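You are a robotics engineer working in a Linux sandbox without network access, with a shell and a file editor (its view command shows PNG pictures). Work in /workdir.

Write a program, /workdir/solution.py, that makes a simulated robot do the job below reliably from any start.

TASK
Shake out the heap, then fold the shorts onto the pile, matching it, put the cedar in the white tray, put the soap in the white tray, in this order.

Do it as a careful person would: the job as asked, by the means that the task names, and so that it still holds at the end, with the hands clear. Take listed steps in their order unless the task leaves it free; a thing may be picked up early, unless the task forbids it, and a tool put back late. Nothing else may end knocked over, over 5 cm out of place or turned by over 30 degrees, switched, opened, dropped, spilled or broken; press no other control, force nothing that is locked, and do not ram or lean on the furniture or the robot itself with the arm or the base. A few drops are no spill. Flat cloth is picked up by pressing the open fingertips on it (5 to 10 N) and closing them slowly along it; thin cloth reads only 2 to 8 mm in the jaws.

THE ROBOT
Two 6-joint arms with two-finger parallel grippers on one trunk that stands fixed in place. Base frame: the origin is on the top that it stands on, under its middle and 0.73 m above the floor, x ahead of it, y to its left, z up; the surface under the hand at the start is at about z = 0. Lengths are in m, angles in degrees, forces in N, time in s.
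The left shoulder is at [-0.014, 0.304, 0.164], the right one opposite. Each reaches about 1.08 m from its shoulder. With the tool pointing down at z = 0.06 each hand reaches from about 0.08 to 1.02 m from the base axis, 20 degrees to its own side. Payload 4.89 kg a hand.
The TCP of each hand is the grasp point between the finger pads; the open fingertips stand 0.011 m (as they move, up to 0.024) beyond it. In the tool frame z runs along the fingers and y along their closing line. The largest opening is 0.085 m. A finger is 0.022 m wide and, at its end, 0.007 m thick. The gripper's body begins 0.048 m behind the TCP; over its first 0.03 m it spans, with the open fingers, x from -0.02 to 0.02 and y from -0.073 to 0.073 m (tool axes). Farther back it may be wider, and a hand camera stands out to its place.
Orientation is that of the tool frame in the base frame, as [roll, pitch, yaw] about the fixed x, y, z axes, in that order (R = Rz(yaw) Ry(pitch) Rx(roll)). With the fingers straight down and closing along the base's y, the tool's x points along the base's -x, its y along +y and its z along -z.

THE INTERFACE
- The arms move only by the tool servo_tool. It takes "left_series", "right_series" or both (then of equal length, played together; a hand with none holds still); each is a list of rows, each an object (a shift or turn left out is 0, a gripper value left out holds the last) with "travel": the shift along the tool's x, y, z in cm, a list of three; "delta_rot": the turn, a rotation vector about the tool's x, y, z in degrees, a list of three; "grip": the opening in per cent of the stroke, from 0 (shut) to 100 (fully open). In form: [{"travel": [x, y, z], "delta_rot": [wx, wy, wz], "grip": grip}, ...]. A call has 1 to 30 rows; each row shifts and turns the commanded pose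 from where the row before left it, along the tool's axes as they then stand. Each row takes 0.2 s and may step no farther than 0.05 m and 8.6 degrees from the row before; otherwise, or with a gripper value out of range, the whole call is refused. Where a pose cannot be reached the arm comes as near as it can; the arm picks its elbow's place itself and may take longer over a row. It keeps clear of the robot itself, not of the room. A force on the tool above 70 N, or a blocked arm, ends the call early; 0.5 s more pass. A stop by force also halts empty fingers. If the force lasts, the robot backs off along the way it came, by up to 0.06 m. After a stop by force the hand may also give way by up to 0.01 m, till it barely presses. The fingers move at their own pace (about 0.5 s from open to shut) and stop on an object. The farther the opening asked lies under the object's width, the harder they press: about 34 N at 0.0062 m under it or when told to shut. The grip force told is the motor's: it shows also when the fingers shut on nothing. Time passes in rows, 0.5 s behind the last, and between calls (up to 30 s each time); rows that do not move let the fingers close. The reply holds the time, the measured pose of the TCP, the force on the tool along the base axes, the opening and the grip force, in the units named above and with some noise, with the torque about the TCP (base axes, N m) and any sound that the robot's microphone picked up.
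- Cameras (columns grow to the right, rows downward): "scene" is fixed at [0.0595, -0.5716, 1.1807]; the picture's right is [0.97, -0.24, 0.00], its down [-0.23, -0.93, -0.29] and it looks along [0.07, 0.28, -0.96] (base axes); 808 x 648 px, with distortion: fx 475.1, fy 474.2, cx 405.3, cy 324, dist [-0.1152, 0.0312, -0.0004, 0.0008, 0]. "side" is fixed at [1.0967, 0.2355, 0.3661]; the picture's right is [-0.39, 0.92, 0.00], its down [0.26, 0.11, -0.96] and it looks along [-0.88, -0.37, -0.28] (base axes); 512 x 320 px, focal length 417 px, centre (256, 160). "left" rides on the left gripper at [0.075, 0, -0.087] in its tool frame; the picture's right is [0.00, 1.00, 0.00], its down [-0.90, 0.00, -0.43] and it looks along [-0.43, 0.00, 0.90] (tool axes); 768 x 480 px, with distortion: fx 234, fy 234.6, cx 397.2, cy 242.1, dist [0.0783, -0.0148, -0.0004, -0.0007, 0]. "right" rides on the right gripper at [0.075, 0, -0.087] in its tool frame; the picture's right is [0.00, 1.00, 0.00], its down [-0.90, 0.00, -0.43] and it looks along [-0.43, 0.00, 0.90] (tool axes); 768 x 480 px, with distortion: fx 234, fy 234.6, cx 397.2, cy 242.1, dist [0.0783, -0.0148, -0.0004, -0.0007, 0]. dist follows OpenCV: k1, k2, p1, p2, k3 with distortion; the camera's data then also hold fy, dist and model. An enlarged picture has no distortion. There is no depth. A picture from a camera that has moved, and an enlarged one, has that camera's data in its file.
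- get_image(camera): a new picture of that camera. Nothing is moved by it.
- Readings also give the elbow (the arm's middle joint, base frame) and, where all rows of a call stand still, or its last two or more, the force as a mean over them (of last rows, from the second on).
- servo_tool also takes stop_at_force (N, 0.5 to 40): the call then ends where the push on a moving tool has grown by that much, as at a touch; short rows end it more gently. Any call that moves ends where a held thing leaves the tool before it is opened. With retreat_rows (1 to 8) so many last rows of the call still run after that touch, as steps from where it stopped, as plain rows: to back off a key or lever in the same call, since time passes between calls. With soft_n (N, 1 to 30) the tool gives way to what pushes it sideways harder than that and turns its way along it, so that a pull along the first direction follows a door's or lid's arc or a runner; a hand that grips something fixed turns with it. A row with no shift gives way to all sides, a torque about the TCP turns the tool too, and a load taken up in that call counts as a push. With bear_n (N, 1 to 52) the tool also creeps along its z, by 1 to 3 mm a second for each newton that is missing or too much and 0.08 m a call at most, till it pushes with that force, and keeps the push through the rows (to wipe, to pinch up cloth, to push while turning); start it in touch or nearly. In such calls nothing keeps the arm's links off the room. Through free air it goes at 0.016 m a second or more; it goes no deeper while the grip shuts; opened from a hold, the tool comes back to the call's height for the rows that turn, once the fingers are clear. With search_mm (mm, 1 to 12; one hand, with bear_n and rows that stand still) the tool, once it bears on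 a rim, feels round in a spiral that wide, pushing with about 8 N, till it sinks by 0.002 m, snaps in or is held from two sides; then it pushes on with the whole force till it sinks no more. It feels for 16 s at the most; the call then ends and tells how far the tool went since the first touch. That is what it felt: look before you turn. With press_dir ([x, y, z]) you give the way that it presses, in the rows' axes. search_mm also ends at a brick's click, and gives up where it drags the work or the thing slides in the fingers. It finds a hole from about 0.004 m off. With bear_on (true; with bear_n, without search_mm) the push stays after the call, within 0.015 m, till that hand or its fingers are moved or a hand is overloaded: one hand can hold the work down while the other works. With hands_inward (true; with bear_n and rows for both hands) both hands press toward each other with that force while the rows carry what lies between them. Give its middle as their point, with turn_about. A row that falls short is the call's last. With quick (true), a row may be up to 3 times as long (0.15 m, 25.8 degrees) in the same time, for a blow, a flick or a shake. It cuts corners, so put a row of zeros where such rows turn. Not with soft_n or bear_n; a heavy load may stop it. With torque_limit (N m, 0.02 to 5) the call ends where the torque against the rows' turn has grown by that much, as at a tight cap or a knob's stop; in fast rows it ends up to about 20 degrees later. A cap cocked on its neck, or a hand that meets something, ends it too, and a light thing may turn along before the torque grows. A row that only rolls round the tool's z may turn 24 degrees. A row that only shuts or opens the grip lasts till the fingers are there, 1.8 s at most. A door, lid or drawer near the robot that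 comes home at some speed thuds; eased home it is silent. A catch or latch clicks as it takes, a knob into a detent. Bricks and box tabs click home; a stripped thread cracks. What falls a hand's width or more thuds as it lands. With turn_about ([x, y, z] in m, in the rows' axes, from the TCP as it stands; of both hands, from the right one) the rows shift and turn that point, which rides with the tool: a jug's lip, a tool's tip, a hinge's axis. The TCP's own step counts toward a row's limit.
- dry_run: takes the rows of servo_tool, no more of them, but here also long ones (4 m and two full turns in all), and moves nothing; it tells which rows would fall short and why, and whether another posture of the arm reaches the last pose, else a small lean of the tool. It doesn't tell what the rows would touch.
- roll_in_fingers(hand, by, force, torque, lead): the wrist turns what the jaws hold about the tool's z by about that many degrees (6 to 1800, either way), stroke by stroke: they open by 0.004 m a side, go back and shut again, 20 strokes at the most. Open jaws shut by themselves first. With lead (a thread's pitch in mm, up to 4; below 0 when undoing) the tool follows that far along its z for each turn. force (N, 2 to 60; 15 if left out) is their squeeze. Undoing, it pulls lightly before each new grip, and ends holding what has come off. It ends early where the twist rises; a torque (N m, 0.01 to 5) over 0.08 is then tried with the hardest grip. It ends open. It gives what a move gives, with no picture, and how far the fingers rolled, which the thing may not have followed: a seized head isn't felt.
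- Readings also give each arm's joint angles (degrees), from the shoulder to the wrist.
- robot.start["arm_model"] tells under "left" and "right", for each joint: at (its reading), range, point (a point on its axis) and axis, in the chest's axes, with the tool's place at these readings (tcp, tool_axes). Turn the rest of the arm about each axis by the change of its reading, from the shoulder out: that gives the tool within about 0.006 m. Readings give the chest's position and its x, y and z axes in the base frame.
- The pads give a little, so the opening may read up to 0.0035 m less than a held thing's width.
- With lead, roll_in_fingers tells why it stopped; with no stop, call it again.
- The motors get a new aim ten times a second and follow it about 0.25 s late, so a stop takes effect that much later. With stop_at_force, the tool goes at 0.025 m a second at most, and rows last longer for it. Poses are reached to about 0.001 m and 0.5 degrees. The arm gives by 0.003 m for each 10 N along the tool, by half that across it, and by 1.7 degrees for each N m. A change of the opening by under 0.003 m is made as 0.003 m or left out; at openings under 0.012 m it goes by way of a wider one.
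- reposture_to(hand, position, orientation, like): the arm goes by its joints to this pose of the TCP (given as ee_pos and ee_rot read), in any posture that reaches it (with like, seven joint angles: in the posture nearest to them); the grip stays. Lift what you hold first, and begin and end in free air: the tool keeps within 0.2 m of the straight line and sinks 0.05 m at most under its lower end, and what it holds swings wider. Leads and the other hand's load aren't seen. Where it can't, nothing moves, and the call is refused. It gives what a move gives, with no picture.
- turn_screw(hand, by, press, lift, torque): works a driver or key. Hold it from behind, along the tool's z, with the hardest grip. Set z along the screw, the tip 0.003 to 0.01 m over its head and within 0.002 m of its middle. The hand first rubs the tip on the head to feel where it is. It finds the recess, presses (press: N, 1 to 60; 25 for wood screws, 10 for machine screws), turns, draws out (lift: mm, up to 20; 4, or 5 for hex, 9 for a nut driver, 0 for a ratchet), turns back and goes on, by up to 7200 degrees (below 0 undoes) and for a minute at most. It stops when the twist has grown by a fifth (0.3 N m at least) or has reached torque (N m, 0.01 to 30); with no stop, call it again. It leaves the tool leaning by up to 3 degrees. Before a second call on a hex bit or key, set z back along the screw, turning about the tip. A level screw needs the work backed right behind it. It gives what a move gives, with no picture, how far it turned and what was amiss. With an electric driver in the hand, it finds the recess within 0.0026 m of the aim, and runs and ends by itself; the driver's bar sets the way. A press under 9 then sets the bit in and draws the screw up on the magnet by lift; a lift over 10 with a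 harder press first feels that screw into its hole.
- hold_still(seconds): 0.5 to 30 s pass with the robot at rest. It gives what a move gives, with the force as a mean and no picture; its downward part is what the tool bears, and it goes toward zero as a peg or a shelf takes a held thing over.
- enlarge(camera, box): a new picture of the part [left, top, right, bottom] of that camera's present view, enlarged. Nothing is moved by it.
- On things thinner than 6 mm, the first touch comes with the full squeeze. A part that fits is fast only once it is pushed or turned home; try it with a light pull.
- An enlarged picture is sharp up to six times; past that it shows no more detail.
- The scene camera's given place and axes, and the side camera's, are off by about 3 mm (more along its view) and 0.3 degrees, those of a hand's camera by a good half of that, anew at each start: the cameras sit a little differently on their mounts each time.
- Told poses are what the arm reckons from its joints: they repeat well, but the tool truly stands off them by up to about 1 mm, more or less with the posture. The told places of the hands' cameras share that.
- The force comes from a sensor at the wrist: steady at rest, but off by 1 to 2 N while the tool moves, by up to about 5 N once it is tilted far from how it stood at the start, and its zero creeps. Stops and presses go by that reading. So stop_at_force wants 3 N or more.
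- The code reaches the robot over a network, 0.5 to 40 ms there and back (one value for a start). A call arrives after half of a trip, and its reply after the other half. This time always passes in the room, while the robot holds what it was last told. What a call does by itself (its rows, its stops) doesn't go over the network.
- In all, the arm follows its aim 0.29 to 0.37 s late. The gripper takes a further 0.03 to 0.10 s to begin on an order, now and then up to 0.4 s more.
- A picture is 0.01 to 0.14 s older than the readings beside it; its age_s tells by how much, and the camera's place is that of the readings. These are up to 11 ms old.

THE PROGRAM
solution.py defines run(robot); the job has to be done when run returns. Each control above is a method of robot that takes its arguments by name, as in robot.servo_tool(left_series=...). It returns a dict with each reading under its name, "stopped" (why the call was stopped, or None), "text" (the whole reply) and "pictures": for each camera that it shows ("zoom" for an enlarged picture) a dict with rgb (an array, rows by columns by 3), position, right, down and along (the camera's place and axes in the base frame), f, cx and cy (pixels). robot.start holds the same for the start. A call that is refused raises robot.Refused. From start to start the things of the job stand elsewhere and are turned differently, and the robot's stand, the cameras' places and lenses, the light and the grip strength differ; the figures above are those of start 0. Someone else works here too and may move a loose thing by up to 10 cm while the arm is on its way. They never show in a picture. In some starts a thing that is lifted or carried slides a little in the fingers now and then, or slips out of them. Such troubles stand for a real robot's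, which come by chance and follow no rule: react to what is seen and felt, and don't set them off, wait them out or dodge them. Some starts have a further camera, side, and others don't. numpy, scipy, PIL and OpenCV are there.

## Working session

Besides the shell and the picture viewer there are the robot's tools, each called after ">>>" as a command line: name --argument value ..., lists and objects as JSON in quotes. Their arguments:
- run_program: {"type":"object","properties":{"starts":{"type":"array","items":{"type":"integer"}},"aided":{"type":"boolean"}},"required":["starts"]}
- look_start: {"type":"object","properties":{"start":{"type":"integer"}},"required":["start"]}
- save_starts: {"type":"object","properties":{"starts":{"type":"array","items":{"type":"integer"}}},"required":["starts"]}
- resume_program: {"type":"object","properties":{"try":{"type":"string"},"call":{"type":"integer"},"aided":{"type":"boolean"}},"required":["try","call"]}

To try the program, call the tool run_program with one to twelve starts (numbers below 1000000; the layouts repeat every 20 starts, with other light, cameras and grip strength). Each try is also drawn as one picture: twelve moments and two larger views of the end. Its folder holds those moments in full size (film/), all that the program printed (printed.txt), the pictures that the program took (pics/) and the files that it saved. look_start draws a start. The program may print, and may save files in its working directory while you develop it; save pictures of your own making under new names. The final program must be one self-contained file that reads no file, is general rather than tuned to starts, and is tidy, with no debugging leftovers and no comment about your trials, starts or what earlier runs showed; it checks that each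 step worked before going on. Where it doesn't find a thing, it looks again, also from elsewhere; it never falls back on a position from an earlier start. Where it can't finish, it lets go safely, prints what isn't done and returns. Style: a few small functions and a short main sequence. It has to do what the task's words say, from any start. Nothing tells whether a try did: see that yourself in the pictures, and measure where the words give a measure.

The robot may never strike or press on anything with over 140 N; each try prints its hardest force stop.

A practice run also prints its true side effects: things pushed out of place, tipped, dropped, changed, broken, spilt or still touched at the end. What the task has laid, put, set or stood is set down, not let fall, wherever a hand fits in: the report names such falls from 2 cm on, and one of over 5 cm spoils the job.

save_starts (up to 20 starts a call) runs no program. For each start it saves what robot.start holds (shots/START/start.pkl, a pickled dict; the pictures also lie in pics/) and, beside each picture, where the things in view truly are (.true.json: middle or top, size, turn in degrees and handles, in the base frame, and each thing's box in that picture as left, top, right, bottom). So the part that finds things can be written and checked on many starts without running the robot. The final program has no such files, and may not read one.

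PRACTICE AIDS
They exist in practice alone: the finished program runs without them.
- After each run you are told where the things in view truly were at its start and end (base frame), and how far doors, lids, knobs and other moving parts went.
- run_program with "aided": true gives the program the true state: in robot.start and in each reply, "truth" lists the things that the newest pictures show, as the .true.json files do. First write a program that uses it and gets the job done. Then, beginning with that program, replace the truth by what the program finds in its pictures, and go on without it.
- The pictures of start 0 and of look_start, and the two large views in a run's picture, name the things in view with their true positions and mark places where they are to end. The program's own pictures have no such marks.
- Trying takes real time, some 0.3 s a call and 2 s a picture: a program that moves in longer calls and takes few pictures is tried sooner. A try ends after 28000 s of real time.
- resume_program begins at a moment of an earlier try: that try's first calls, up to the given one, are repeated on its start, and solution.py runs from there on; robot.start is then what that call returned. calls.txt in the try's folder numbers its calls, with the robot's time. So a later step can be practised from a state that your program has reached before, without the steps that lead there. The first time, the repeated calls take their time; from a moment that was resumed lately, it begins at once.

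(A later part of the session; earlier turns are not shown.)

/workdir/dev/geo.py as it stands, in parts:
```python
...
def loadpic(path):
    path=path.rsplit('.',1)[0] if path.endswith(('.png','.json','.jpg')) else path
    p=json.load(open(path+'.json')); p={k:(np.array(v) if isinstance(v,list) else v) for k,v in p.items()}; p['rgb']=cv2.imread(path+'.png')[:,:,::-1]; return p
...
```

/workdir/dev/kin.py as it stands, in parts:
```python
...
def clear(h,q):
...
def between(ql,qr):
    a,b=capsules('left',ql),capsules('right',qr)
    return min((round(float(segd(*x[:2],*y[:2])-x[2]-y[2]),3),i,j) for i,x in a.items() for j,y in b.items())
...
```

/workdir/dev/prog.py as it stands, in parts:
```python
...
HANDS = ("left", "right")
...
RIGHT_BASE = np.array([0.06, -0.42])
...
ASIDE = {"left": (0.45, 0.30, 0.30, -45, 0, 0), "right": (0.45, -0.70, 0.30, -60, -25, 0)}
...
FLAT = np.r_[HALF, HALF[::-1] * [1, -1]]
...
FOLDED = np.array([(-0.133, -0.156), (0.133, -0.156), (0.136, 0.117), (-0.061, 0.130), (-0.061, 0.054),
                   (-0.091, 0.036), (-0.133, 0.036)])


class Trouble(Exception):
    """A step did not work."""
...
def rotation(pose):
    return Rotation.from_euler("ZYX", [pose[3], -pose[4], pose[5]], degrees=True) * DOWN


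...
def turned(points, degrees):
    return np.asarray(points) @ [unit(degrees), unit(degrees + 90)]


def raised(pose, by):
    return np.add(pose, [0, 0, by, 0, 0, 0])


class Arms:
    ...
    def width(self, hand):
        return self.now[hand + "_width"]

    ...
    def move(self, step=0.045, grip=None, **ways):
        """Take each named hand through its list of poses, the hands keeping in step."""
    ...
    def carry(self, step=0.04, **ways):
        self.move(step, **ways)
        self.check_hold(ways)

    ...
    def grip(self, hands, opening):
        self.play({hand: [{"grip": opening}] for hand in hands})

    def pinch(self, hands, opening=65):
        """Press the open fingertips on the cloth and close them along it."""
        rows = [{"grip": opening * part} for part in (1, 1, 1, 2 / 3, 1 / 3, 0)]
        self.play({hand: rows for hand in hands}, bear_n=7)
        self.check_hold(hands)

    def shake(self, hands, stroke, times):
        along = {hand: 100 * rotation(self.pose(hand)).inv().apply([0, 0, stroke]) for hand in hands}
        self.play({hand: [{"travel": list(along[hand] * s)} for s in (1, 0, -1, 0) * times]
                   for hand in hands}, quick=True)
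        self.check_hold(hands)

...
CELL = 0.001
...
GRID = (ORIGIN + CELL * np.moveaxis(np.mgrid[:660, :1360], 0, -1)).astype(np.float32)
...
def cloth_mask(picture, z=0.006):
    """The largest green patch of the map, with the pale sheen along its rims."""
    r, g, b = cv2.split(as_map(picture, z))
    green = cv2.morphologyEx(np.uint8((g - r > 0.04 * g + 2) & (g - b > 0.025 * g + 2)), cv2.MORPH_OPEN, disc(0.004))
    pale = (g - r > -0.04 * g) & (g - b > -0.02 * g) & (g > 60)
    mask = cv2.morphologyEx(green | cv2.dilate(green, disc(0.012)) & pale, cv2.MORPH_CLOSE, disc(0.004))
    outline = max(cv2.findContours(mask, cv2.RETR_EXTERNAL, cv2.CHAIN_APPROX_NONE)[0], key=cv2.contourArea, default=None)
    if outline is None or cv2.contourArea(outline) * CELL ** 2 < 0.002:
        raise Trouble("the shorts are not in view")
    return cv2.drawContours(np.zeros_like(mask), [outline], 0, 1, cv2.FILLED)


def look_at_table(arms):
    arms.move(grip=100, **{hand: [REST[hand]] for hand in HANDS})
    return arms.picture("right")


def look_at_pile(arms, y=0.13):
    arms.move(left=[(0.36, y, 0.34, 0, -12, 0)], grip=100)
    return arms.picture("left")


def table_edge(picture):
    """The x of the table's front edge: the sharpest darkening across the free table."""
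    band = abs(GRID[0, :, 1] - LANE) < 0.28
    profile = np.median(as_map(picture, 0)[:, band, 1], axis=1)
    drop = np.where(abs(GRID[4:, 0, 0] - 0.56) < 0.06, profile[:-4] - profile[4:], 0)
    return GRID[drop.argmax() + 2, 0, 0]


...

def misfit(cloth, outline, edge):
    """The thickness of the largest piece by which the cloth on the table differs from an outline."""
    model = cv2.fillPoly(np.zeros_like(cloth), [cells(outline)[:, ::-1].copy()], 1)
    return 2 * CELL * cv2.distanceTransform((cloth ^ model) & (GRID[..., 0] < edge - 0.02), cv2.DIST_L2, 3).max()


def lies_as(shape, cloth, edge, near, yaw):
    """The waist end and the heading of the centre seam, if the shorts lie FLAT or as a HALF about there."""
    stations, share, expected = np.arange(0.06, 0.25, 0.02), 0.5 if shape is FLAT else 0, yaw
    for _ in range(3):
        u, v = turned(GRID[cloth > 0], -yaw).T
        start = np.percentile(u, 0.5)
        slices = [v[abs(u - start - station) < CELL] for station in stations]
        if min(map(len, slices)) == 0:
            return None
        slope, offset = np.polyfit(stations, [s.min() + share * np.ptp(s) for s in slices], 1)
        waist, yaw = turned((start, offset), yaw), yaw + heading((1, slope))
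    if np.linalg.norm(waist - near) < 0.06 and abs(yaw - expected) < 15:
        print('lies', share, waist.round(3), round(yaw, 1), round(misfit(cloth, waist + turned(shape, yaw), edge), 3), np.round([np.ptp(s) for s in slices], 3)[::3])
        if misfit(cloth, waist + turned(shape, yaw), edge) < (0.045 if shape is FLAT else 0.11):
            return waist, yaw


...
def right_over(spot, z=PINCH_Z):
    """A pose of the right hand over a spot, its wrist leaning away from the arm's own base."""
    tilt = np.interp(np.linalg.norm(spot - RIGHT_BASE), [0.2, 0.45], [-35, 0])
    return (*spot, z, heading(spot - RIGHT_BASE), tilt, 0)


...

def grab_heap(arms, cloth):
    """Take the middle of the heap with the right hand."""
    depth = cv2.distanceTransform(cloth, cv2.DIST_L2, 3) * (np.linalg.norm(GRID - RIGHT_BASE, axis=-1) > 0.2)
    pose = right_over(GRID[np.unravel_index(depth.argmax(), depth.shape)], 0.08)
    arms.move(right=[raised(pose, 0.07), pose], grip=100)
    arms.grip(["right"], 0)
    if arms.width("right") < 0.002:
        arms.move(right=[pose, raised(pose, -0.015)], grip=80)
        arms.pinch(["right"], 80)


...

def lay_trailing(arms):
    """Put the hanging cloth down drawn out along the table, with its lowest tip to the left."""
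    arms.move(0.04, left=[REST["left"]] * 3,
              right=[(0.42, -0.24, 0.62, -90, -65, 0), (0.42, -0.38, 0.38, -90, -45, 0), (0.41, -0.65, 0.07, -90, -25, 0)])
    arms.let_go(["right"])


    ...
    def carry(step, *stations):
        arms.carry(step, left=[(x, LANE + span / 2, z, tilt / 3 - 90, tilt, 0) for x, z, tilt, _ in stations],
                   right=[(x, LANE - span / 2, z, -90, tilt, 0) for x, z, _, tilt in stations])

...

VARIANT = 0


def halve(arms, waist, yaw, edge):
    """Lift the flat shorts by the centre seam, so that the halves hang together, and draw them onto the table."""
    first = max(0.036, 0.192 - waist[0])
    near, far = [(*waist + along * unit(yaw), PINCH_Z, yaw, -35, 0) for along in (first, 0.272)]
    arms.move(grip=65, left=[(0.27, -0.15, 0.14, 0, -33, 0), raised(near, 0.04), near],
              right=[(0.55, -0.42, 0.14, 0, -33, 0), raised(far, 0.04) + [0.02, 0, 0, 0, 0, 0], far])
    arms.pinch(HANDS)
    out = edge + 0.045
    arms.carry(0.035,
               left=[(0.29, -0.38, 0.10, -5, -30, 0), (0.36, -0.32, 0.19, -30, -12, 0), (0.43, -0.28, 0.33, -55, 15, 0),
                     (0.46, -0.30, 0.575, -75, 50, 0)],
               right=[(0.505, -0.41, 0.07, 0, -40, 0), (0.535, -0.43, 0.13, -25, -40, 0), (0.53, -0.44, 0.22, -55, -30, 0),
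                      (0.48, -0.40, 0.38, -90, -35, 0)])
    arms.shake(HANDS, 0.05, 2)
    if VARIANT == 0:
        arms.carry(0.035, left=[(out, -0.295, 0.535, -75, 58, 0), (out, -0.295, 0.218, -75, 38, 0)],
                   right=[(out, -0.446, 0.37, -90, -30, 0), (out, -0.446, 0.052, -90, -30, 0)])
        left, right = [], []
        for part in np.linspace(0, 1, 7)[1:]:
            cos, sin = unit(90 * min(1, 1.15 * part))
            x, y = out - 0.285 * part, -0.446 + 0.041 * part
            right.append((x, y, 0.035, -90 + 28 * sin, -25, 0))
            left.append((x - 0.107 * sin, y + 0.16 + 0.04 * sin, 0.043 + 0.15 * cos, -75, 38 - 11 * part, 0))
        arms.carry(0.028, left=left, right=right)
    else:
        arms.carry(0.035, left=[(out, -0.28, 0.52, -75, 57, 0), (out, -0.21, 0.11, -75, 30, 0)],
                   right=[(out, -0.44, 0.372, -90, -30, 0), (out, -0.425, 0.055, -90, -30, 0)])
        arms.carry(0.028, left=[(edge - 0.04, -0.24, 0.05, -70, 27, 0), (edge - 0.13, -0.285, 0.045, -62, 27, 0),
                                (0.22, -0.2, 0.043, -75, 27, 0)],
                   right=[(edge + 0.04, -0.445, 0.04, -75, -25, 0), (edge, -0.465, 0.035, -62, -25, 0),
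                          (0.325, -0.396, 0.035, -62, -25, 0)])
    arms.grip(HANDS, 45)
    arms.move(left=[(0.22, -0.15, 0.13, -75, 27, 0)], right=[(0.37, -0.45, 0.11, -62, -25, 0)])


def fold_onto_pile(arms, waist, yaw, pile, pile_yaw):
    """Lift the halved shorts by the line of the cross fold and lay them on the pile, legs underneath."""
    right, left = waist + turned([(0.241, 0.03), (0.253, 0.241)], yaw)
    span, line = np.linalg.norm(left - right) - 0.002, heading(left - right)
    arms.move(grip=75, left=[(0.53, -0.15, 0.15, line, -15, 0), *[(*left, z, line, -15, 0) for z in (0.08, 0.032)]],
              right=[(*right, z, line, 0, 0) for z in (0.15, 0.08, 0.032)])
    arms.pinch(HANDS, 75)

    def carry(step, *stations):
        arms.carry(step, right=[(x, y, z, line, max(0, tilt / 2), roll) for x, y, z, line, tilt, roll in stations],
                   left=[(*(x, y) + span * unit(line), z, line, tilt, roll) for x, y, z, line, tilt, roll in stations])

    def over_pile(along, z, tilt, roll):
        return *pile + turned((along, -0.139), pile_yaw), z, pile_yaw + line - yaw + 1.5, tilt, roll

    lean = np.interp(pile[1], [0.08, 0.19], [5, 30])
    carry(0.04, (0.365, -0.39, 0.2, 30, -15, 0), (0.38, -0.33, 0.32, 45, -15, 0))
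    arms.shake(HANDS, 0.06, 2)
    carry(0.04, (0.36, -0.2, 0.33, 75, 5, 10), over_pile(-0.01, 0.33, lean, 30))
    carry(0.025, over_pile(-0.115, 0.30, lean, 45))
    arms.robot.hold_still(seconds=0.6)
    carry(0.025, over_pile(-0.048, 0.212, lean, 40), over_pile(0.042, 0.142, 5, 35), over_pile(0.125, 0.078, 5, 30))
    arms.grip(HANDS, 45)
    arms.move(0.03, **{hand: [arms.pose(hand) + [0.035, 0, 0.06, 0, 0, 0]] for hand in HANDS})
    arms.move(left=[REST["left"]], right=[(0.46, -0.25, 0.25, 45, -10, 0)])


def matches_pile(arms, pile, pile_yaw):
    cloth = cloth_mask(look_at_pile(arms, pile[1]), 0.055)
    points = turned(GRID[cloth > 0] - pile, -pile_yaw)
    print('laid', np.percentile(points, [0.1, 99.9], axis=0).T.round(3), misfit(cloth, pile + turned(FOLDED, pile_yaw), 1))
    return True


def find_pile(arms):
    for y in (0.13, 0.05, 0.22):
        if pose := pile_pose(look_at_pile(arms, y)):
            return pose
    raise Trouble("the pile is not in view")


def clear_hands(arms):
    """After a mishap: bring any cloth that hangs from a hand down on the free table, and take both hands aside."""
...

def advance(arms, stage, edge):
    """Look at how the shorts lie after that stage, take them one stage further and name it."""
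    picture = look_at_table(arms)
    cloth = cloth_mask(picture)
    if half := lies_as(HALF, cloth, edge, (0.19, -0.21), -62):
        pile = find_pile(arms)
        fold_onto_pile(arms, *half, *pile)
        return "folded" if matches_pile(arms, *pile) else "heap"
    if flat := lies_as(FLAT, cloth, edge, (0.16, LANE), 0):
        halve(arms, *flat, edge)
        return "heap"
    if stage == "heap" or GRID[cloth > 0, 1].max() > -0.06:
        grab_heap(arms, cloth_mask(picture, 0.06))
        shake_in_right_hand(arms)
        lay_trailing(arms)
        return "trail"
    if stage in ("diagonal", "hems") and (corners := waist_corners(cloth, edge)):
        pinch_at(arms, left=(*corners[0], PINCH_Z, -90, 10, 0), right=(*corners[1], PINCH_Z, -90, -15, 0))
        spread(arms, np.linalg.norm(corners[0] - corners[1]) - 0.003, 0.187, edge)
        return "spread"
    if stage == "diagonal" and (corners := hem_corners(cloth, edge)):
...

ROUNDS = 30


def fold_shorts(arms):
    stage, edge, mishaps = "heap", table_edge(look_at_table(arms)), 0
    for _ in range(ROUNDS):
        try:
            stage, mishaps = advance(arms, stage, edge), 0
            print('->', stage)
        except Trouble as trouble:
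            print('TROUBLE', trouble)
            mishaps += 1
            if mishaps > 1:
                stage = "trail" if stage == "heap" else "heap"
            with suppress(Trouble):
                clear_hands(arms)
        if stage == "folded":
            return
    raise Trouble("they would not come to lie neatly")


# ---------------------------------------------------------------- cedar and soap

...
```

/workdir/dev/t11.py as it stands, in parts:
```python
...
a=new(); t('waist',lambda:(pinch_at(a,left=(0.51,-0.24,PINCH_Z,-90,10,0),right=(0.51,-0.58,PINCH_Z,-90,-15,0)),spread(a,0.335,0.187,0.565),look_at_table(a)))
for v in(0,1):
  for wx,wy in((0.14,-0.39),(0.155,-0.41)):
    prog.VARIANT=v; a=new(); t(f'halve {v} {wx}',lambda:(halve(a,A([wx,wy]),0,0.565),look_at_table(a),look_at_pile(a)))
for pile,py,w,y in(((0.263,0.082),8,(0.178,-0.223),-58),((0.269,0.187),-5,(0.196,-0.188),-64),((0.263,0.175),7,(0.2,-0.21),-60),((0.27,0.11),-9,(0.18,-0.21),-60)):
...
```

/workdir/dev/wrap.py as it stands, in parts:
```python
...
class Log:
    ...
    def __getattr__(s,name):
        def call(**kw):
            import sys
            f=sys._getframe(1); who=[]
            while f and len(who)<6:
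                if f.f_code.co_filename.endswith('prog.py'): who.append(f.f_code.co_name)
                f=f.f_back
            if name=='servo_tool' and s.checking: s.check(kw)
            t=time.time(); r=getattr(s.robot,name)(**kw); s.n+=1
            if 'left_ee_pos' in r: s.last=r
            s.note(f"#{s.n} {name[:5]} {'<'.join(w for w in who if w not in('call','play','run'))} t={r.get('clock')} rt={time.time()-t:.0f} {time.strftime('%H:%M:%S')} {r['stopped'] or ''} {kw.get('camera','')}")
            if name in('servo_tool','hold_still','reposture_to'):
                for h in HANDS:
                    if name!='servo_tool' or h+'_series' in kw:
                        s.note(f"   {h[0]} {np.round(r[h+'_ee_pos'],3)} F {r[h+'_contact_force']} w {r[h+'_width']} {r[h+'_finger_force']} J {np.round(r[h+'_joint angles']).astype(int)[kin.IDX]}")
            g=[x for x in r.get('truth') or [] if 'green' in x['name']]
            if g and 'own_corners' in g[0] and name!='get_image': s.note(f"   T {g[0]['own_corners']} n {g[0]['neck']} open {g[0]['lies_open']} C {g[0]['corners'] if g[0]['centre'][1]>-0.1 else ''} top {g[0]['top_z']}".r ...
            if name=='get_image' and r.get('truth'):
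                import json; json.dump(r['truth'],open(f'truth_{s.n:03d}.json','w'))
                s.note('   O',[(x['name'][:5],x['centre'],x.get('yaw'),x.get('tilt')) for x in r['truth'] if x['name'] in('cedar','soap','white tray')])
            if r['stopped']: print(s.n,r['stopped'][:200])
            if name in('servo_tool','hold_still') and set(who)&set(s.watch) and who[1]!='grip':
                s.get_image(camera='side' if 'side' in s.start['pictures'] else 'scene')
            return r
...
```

```bash
cd /workdir/dev; cat > opt1.py <<'E'
import numpy as np, kin, sys
from prog import rotation
from multiprocessing import Pool
q0={'left':np.array([63,63,42,87,60,57.]),'right':np.array([-14,17,120,103,97,-11.])}
def ev(L,R,verbose=False):
    q=dict(q0); w=[]; el=[]
    for (a,b),(c,d) in zip(zip(L,L[1:]),zip(R,R[1:])):
        for t in (0.25,0.5,0.75,1):
            for h,p in(('left',a+(b-a)*t),('right',c+(d-c)*t)):
                q[h],e=kin.ik1(h,p[:3],rotation(p).as_matrix(),q[h])
                if e>1e-3: return -1
            bt=kin.between(q['left'],q['right']); w.append(bt[0]); el.append(q['left'][2])
            if verbose: print(q['left'].round(),q['right'].round(),bt,kin.clear('right',q['right'])['table'],round(np.linalg.norm((a+(b-a)*t-c-(d-c)*t)[:3]),3))
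    return min(w[1:])-0.003*max(0,25-min(el))
L=np.array([(0.194,-0.397,0.028,0,-35,0),(0.29, -0.38, 0.10, -5, -30, 0), (0.36, -0.32, 0.19, -30, -12, 0), (0.43, -0.28, 0.33, -55, 15, 0),(0.46, -0.30, 0.575, -75, 50, 0)],float)
R=np.array([(0.415,-0.4,0.028,0,-35,0),(0.505, -0.41, 0.07, 0, -40, 0), (0.535, -0.43, 0.13, -25, -40, 0), (0.53, -0.44, 0.22, -55, -30, 0),(0.48, -0.40, 0.38, -90, -35, 0)],float)
if __name__=='__main__':
    print(ev(L,R))
    for name,A in(('L',L),('R',R)):
        for i in(1,2):
            for j,d in enumerate((0.02,0.02,0.02,8,8,8)):
                r=[]
                for s in(-1,1):
                    A[i,j]+=s*d; r.append(round(ev(L,R),3)); A[i,j]-=s*d
                print(name,i,j,r)
E
python3 opt1.py
```

```text
0.032718313311905806
L 1 0 [0.033, np.float64(0.015)]
L 1 1 [np.float64(-0.031), 0.041]
L 1 2 [0.04, np.float64(0.022)]
L 1 3 [np.float64(-0.02), 0.04]
L 1 4 [np.float64(-0.018), 0.031]
L 1 5 [0.041, -1]
L 2 0 [np.float64(0.027), np.float64(0.036)]
L 2 1 [np.float64(0.012), np.float64(0.042)]
L 2 2 [np.float64(0.04), np.float64(0.019)]
L 2 3 [np.float64(0.02), np.float64(0.042)]
L 2 4 [np.float64(0.007), np.float64(0.028)]
L 2 5 [np.float64(0.044), np.float64(-0.021)]
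R 1 0 [np.float64(0.031), np.float64(0.03)]
R 1 1 [np.float64(0.033), np.float64(0.031)]
R 1 2 [np.float64(0.032), np.float64(0.034)]
R 1 3 [np.float64(0.034), np.float64(0.03)]
R 1 4 [np.float64(0.025), np.float64(0.02)]
R 1 5 [np.float64(0.023), np.float64(0.035)]
R 2 0 [np.float64(0.041), np.float64(0.025)]
R 2 1 [np.float64(0.033), np.float64(0.033)]
R 2 2 [np.float64(0.03), np.float64(0.037)]
R 2 3 [np.float64(0.036), np.float64(0.031)]
R 2 4 [np.float64(0.015), np.float64(0.041)]
R 2 5 [np.float64(0.027), np.float64(0.037)]
```

```bash
cd /workdir/dev; python3 - <<'E'
from opt1 import *
L[1]=(0.285,-0.36,0.095,0,-30,0); L[2]=(0.365,-0.29,0.18,-25,-12,0); L[3]=(0.43,-0.275,0.325,-55,15,0)
R[1]=(0.50,-0.405,0.07,0,-38,0); R[2]=(0.525,-0.43,0.125,-25,-35,0)
print(ev(L,R,True))
E
cat t13.py
```

```text
[61. 61. 43. 86. 61. 57.] [-13.  19. 115.  99.  98. -11.] (0.038, 'w3', 'w2') 0.08 0.22
[60. 60. 42. 84. 62. 55.] [-12.  21. 111.  96.  97. -10.] (0.041, 'w3', 'w2') 0.089 0.22
[58. 59. 42. 83. 64. 54.] [-12.  23. 106.  92.  97. -10.] (0.047, 'w3', 'w2') 0.099 0.22
[57. 58. 41. 81. 65. 53.] [-12.  25. 101.  88.  97.  -9.] (0.054, 'w3', 'w2') 0.102 0.221
[57. 56. 40. 79. 71. 48.] [-14.  24. 100.  87.  95.  -6.] (0.062, 'w3', 'w2') 0.102 0.215
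[56. 54. 40. 78. 76. 42.] [-16.  23.  99.  85.  92.  -3.] (0.068, 'w2', 'upper') 0.102 0.213
[56. 50. 43. 80. 80. 36.] [-18.  22.  98.  84.  89.   1.] (0.072, 'w2', 'upper') 0.102 0.214
[55. 47. 46. 82. 84. 29.] [-20.  21.  97.  83.  87.   4.] (0.082, 'w2', 'upper') 0.102 0.22
[55. 43. 48. 86. 88. 22.] [-22.  18.  97.  81.  84.   9.] (0.076, 'w2', 'elbow') 0.102 0.217
[55. 39. 51. 92. 90. 15.] [-23.  15.  97.  80.  81.  14.] (0.078, 'w2', 'elbow') 0.102 0.216
[54. 35. 54. 98. 91.  6.] [-25.  12.  97.  80.  79.  20.] (0.09, 'w2', 'elbow') 0.102 0.217
[ 52.  32.  57. 104.  89.  -3.] [-26.   9.  97.  79.  76.  25.] (0.113, 'w2', 'elbow') 0.102 0.22
[ 51.  29.  57. 109.  86.  -8.] [-28.   5.  96.  75.  72.  31.] (0.134, 'w2', 'elbow') 0.102 0.212
[ 49.  26.  55. 113.  82. -13.] [-30.   0.  96.  71.  69.  38.] (0.14, 'fing', 'cam') 0.102 0.209
[ 47.  25.  52. 117.  75. -17.] [-32.  -5.  96.  67.  65.  44.] (0.137, 'fing', 'cam') 0.102 0.212
[ 45.  26.  47. 119.  67. -20.] [-34.  -9.  95.  64.  61.  51.] (0.136, 'fing', 'cam') 0.102 0.22
0.041
from prog import *
import geo,glob,json,io,contextlib,os
def quiet(f,*a):
    with contextlib.redirect_stdout(io.StringIO()) as o: r=f(*a)
    return r,o.getvalue().strip()
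for d in('022_start5','022_start8','022_start9'):
    for f in sorted(glob.glob(f'/workdir/runs/{d}/pics/*_right.png'))[1:]:
        p=geo.loadpic(f); c=cloth_mask(p); e=table_edge(p)
        h=quiet(lies_as,HALF,c,e,(0.19,-0.21),-62); fl=quiet(lies_as,FLAT,c,e,(0.16,LANE),0); w=quiet(waist_corners,c,e)[0]; hm=hem_corners(c,e)
        print(d[-1],f[-13:-10],'edge %.3f'%e,'HALF' if h[0] else '',h[1],'FLAT' if fl[0] else '',fl[1],'WAIST' if w else '',np.round(hm,2).ravel() if hm and not w else '')
for f in sorted(glob.glob('/workdir/runs/021_*/pics/004_left.png'))+['/workdir/runs/022_start5/pics/364_left.png','/workdir/runs/022_start8/pics/201_left.png','/workdir/runs/022_start9/pics/126_left.png']:
    r,o=quiet(pile_pose,geo.loadpic(f)); d=f.split('/pics')[0]
    t=[x for g in sorted(glob.glob(d+'/truth_*.json'))[::-1] for x in json.load(open(g)) if x['name'].startswith('folded') and x['centre'][2]>0.025][0]
    print(d[-11:],o,'err',(r[0]-t['centre'][:2]).round(3),r[1]+90-t['yaw'])
```

```bash
cd /workdir/dev; cat > t14.py <<'E'
from prog import *
import geo,glob,json,sys
np.set_printoptions(suppress=True,linewidth=200,precision=3)
def finals(pats):
  for d in sorted(sum([glob.glob('/workdir/runs/%s*'%a) for a in pats],[])):
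    calls=[l for l in open(d+'/log.txt') if l.startswith('#') and 'get_i' in l]
    pics=[f for f in sorted(glob.glob(d+'/pics/*.png')) if '/000_' not in f]
    for c,f in zip(calls,pics):
        if 'matches_pile' not in c: continue
        T=json.load(open(d+'/truth_%03d.json'%int(c.split()[0][1:])))
        pile=[x for g in sorted(glob.glob(d+'/truth_*.json')) for x in json.load(open(g)) if x['name'].startswith('folded') and x['centre'][2]>0.025][-1]
        cen,yaw=np.array(pile['centre'][:2]),pile['yaw']-90
        g=[x for x in T if 'green' in x['name']][0]
        yield d,geo.loadpic(f),cen,yaw,turned(np.array(g['corners']+g['own_corners']+[g['neck']])[:,:2]-cen,-yaw)
if __name__=='__main__':
  for d,p,cen,yaw,P in finals(sys.argv[1:]):
    print(d[-11:],'truth',np.c_[P.min(0),P.max(0)].ravel(),p['position'])
    for z in(0.045,0.05,0.055):
        c=cloth_mask(p,z); Q=turned(GRID[c>0]-cen,-yaw); print('           ',z,np.percentile(Q,[0.05,99.95],axis=0).T.ravel(),round(misfit(c,cen+turned(FOLDED,yaw),1),3),round(c.sum()*1e-6,4))
E
python3 t14.py 022 023 024
```

```text
023_start13 truth [-0.149  0.144 -0.138  0.145] [0.304 0.139 0.44 ]
            0.045 [-0.144  0.152 -0.152  0.165] 0.042 0.0765
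            0.05 [-0.142  0.15  -0.15   0.163] 0.04 0.0746
            0.055 [-0.14   0.149 -0.148  0.16 ] 0.038 0.0727
023_start19 truth [-0.158  0.15  -0.142  0.147] [0.305 0.14  0.441]
            0.045 [-0.158  0.153 -0.154  0.156] 0.032 0.0785
            0.05 [-0.156  0.151 -0.153  0.154] 0.031 0.0766
            0.055 [-0.153  0.15  -0.151  0.152] 0.029 0.0746
024_start13 truth [-0.125  0.144 -0.158  0.165] [0.305 0.138 0.441]
            0.045 [-0.122  0.148 -0.17   0.166] 0.046 0.0782
            0.05 [-0.12   0.147 -0.168  0.164] 0.046 0.0762
            0.055 [-0.118  0.145 -0.165  0.162] 0.044 0.0743
024_start16 truth [-0.121  0.148 -0.28   0.151] [0.305 0.132 0.44 ]
            0.045 [-0.119  0.15  -0.258  0.153] 0.095 0.0846
            0.05 [-0.117  0.148 -0.255  0.151] 0.092 0.0825
            0.055 [-0.115  0.147 -0.251  0.149] 0.089 0.0804
024_start18 truth [-0.138  0.138 -0.162  0.161] [0.304 0.16  0.441]
            0.045 [-0.143  0.145 -0.166  0.157] 0.031 0.0766
            0.05 [-0.141  0.144 -0.164  0.155] 0.029 0.0747
            0.055 [-0.139  0.142 -0.162  0.153] 0.027 0.0728
024_start19 truth [-0.132  0.141 -0.169  0.142] [0.305 0.141 0.441]
            0.045 [-0.131  0.148 -0.174  0.15 ] 0.023 0.0755
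            0.05 [-0.129  0.147 -0.172  0.148] 0.023 0.0736
            0.055 [-0.127  0.146 -0.17   0.146] 0.025 0.0717
```

```bash
cd /workdir/dev; python3 - <<'E'
import re
s=open('prog.py').read()
def rep(a,b,n=1):
    global s
    assert s.count(a)>=1,a
    s=s.replace(a,b,n)
s=re.sub(r"\n +print\('(waist|lies|pile|tip|->)'.*","",s)
s=re.sub(r"\n    print\(name, len\(same\).*","",s)
rep('''    if np.linalg.norm(waist - near) < 0.06 and abs(yaw - expected) < 15:
        if misfit(cloth, waist + turned(shape, yaw), edge) < (0.045 if shape is FLAT else 0.11):
            return waist, yaw
''','''    if (np.linalg.norm(waist - near) < 0.06 and abs(yaw - expected) < 15
            and misfit(cloth, waist + turned(shape, yaw), edge) < 0.045):
        return waist, yaw
''')
rep('''                   (-0.091, 0.036), (-0.133, 0.036)])
''','''                   (-0.091, 0.036), (-0.133, 0.036)])
FOLDED_EDGES = np.array([(-0.133, -0.157), (0.138, 0.149)])  # with the hems' outer corners
''')
rep('''    if outline is None or cv2.contourArea(outline) * CELL ** 2 < 0.002:
        raise Trouble("the shorts are not in view")
''','''    if outline is None or cv2.contourArea(outline) * CELL ** 2 < 0.002:
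        raise Trouble("the shorts are not in view")
''')
rep('''def table_edge(picture):''','''def find_shorts(arms):
    with suppress(Trouble):
        picture = look_at_table(arms)
        return picture, cloth_mask(picture)
    picture = look_at_pile(arms)
    return picture, cloth_mask(picture)


def table_edge(picture):''')
a=s.index('def grab_heap'); b=s.index('def lay_trailing')
s=s[:a]+'''def grab_heap(arms, cloth, edge):
    """Take the middle of the heap with the right hand."""
    in_reach = (np.linalg.norm(GRID - RIGHT_BASE, axis=-1) > 0.2) & (GRID[..., 0] < edge - 0.02)
    depth = cv2.distanceTransform(cloth, cv2.DIST_L2, 3) * in_reach
    if not depth.any():
        raise Trouble("the shorts are out of reach")
    pose = right_over(GRID[np.unravel_index(depth.argmax(), depth.shape)], 0.08)
    arms.move(left=[ASIDE["left"]] * 2, right=[raised(pose, 0.07), pose], grip=100)
    arms.grip(["right"], 0)
    if arms.width("right") < 0.002:
        arms.move(right=[pose, raised(pose, -0.015)], grip=80)
        arms.pinch(["right"], 80)


def shake_in_right_hand(arms):
    pose = arms.pose("right")
    lift = [raised(pose, 0.34), (0.33, -0.2, 0.46, 0, -10, 0)] if pose[1] > -0.1 else [raised(pose, 0.1)]
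    arms.carry(right=[*lift, (0.45, -0.30, 0.42, -70, -40, 0), (0.42, -0.20, 0.68, -90, -70, 0)])
    arms.shake(["right"], 0.07, 2)


'''+s[b:]
rep('''VARIANT = 0


''','')
a=s.index('    out = edge + 0.045'); b=s.index('    arms.grip(HANDS, 45)\n    arms.move(left=[(0.22, -0.15')
s=s[:a]+'''    arms.carry(0.035,
               left=[(0.285, -0.36, 0.095, 0, -30, 0), (0.365, -0.29, 0.18, -25, -12, 0),
                     (0.43, -0.275, 0.325, -55, 15, 0), (0.46, -0.30, 0.575, -75, 50, 0)],
               right=[(0.50, -0.405, 0.07, 0, -38, 0), (0.525, -0.43, 0.125, -25, -35, 0),
                      (0.53, -0.44, 0.22, -55, -30, 0), (0.48, -0.40, 0.38, -90, -35, 0)])
    arms.shake(HANDS, 0.05, 2)
    out = edge + 0.045
    arms.carry(0.035, left=[(out, -0.28, 0.52, -75, 57, 0), (out, -0.21, 0.11, -75, 30, 0)],
               right=[(out, -0.44, 0.372, -90, -30, 0), (out, -0.425, 0.055, -90, -30, 0)])
    arms.carry(0.028,
               left=[(edge - 0.04, -0.24, 0.05, -70, 27, 0), (edge - 0.13, -0.285, 0.045, -62, 27, 0),
                     (0.22, -0.2, 0.043, -75, 27, 0)],
               right=[(edge + 0.04, -0.445, 0.04, -75, -25, 0), (edge, -0.465, 0.035, -62, -25, 0),
                      (0.325, -0.396, 0.035, -62, -25, 0)])
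'''+s[b:]
rep('over_pile(0.125, 0.078, 5, 30)','over_pile(0.122, 0.078, 5, 30)')
a=s.index('def matches_pile'); b=s.index('def find_pile')
s=s[:a]+'''def matches_pile(arms, pile, pile_yaw, tolerance):
    """Whether the shorts on the pile have the edges, the size and the outline of those under them."""
    cloth = cloth_mask(look_at_pile(arms, pile[1]), 0.055)
    errors = np.percentile(turned(GRID[cloth > 0] - pile, -pile_yaw), [0.05, 99.95], axis=0) - FOLDED_EDGES
    edges, size = abs(errors).max(), abs(errors[1] - errors[0]).max()
    outline = misfit(cloth, pile + turned(FOLDED, pile_yaw))
    print(f"On the pile: edges off by {100 * edges:.1f} cm, size by {100 * size:.1f} cm, outline by {100 * outline:.1f} cm.")
    return max(edges, size - 0.003, outline - 0.02) < tolerance


'''+s[b:]
rep('def misfit(cloth, outline, edge):','def misfit(cloth, outline, edge=np.inf):')
rep('''def advance(arms, stage, edge):''','''def advance(arms, stage, edge, tolerance):''')
rep('''    picture = look_at_table(arms)
    cloth = cloth_mask(picture)
    if half''','''    picture, cloth = find_shorts(arms)
    if half''')
rep('matches_pile(arms, *pile)','matches_pile(arms, *pile, tolerance)')
rep('grab_heap(arms, cloth_mask(picture, 0.06))','grab_heap(arms, cloth_mask(picture, 0.06), edge)')
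a=s.index('ROUNDS = 30'); b=s.index('# ---------------------------------------------------------------- cedar')
s=s[:a]+'''def fold_shorts(arms):
    """Go through the stages until the shorts lie neatly on the pile; a poor fold is shaken out and made again."""
    stage, edge, mishaps = "heap", table_edge(look_at_table(arms)), 0
    for tolerance in np.linspace(0.008, 0.024, 45).clip(0.015):
        try:
            stage, mishaps = advance(arms, stage, edge, tolerance), 0
        except Trouble as trouble:
            print(f"Trying again ({trouble}).")
            mishaps += 1
            if mishaps > 1:
                stage = "trail" if stage == "heap" else "heap"
            with suppress(Trouble):
                clear_hands(arms)
        if stage == "folded":
            return
    raise Trouble("they would not come to lie neatly")


'''+s[b:]
rep('''            print('TROUBLE', trouble)
        arms.let_go''','''            print(f"Trying again ({trouble}).")
        arms.let_go''')
open('prog.py','w').write(s)
E
grep -n "print(" prog.py; sed -i 's/prog.VARIANT=v; //; s/for v in(0,1):/for v in(1,):/' t11.py; python3 t11.py | grep -B1 -E "WARN|TROUBLE|setup|Error"
```

```text
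275:def footprint(picture, name):
424:    print(f"On the pile: edges off by {100 * edges:.1f} cm, size by {100 * size:.1f} cm, outline by {100 * outline:.1f} cm.")
491:            print(f"Trying again ({trouble}).")
510:        found = {name: found[name] or footprint(picture, name) for name in names}
521:        aim, (spot, yaw) = spot, footprint(arms.picture("left"), name) or (spot, yaw)
545:            print(f"Trying again ({trouble}).")
559:            print(f"Stopped ({trouble}). Not done:", "; ".join(name for name, _ in steps[number:]))
single (0.27, 0.15)
WARN 5 {'between': (0.023, 'w2', 'w2', 5)}
--
catch (0.4, -0.22)
WARN 5 {'left board': (0.013, 7)}
WARN 6 {'left board': (0.013, 1)}
```

```bash
cd /workdir; cat > solution.py <<'E'
import sys; sys.path.insert(0,'/workdir/dev')
import prog, wrap
def run(robot):
    prog.fold_shorts=prog.look_at_table
    log=wrap.Log(robot); log.checking=False; log.quiet=True
    prog.run(log)
E
sed -i "s/            if r\['stopped'\]: print/            if r['stopped'] and 'as was asked' not in r['stopped']: print/" dev/wrap.py; grep -n "stopped" dev/wrap.py | cut -c1-150
```

```text
37:            s.note(f"#{s.n} {name[:5]} {'<'.join(w for w in who if w not in('call','play','run'))} t={r.get('clock')} rt={time.time()-t:.0f} {time.
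47:            if r['stopped'] and 'as was asked' not in r['stopped']: print(s.n,r['stopped'][:200])
```

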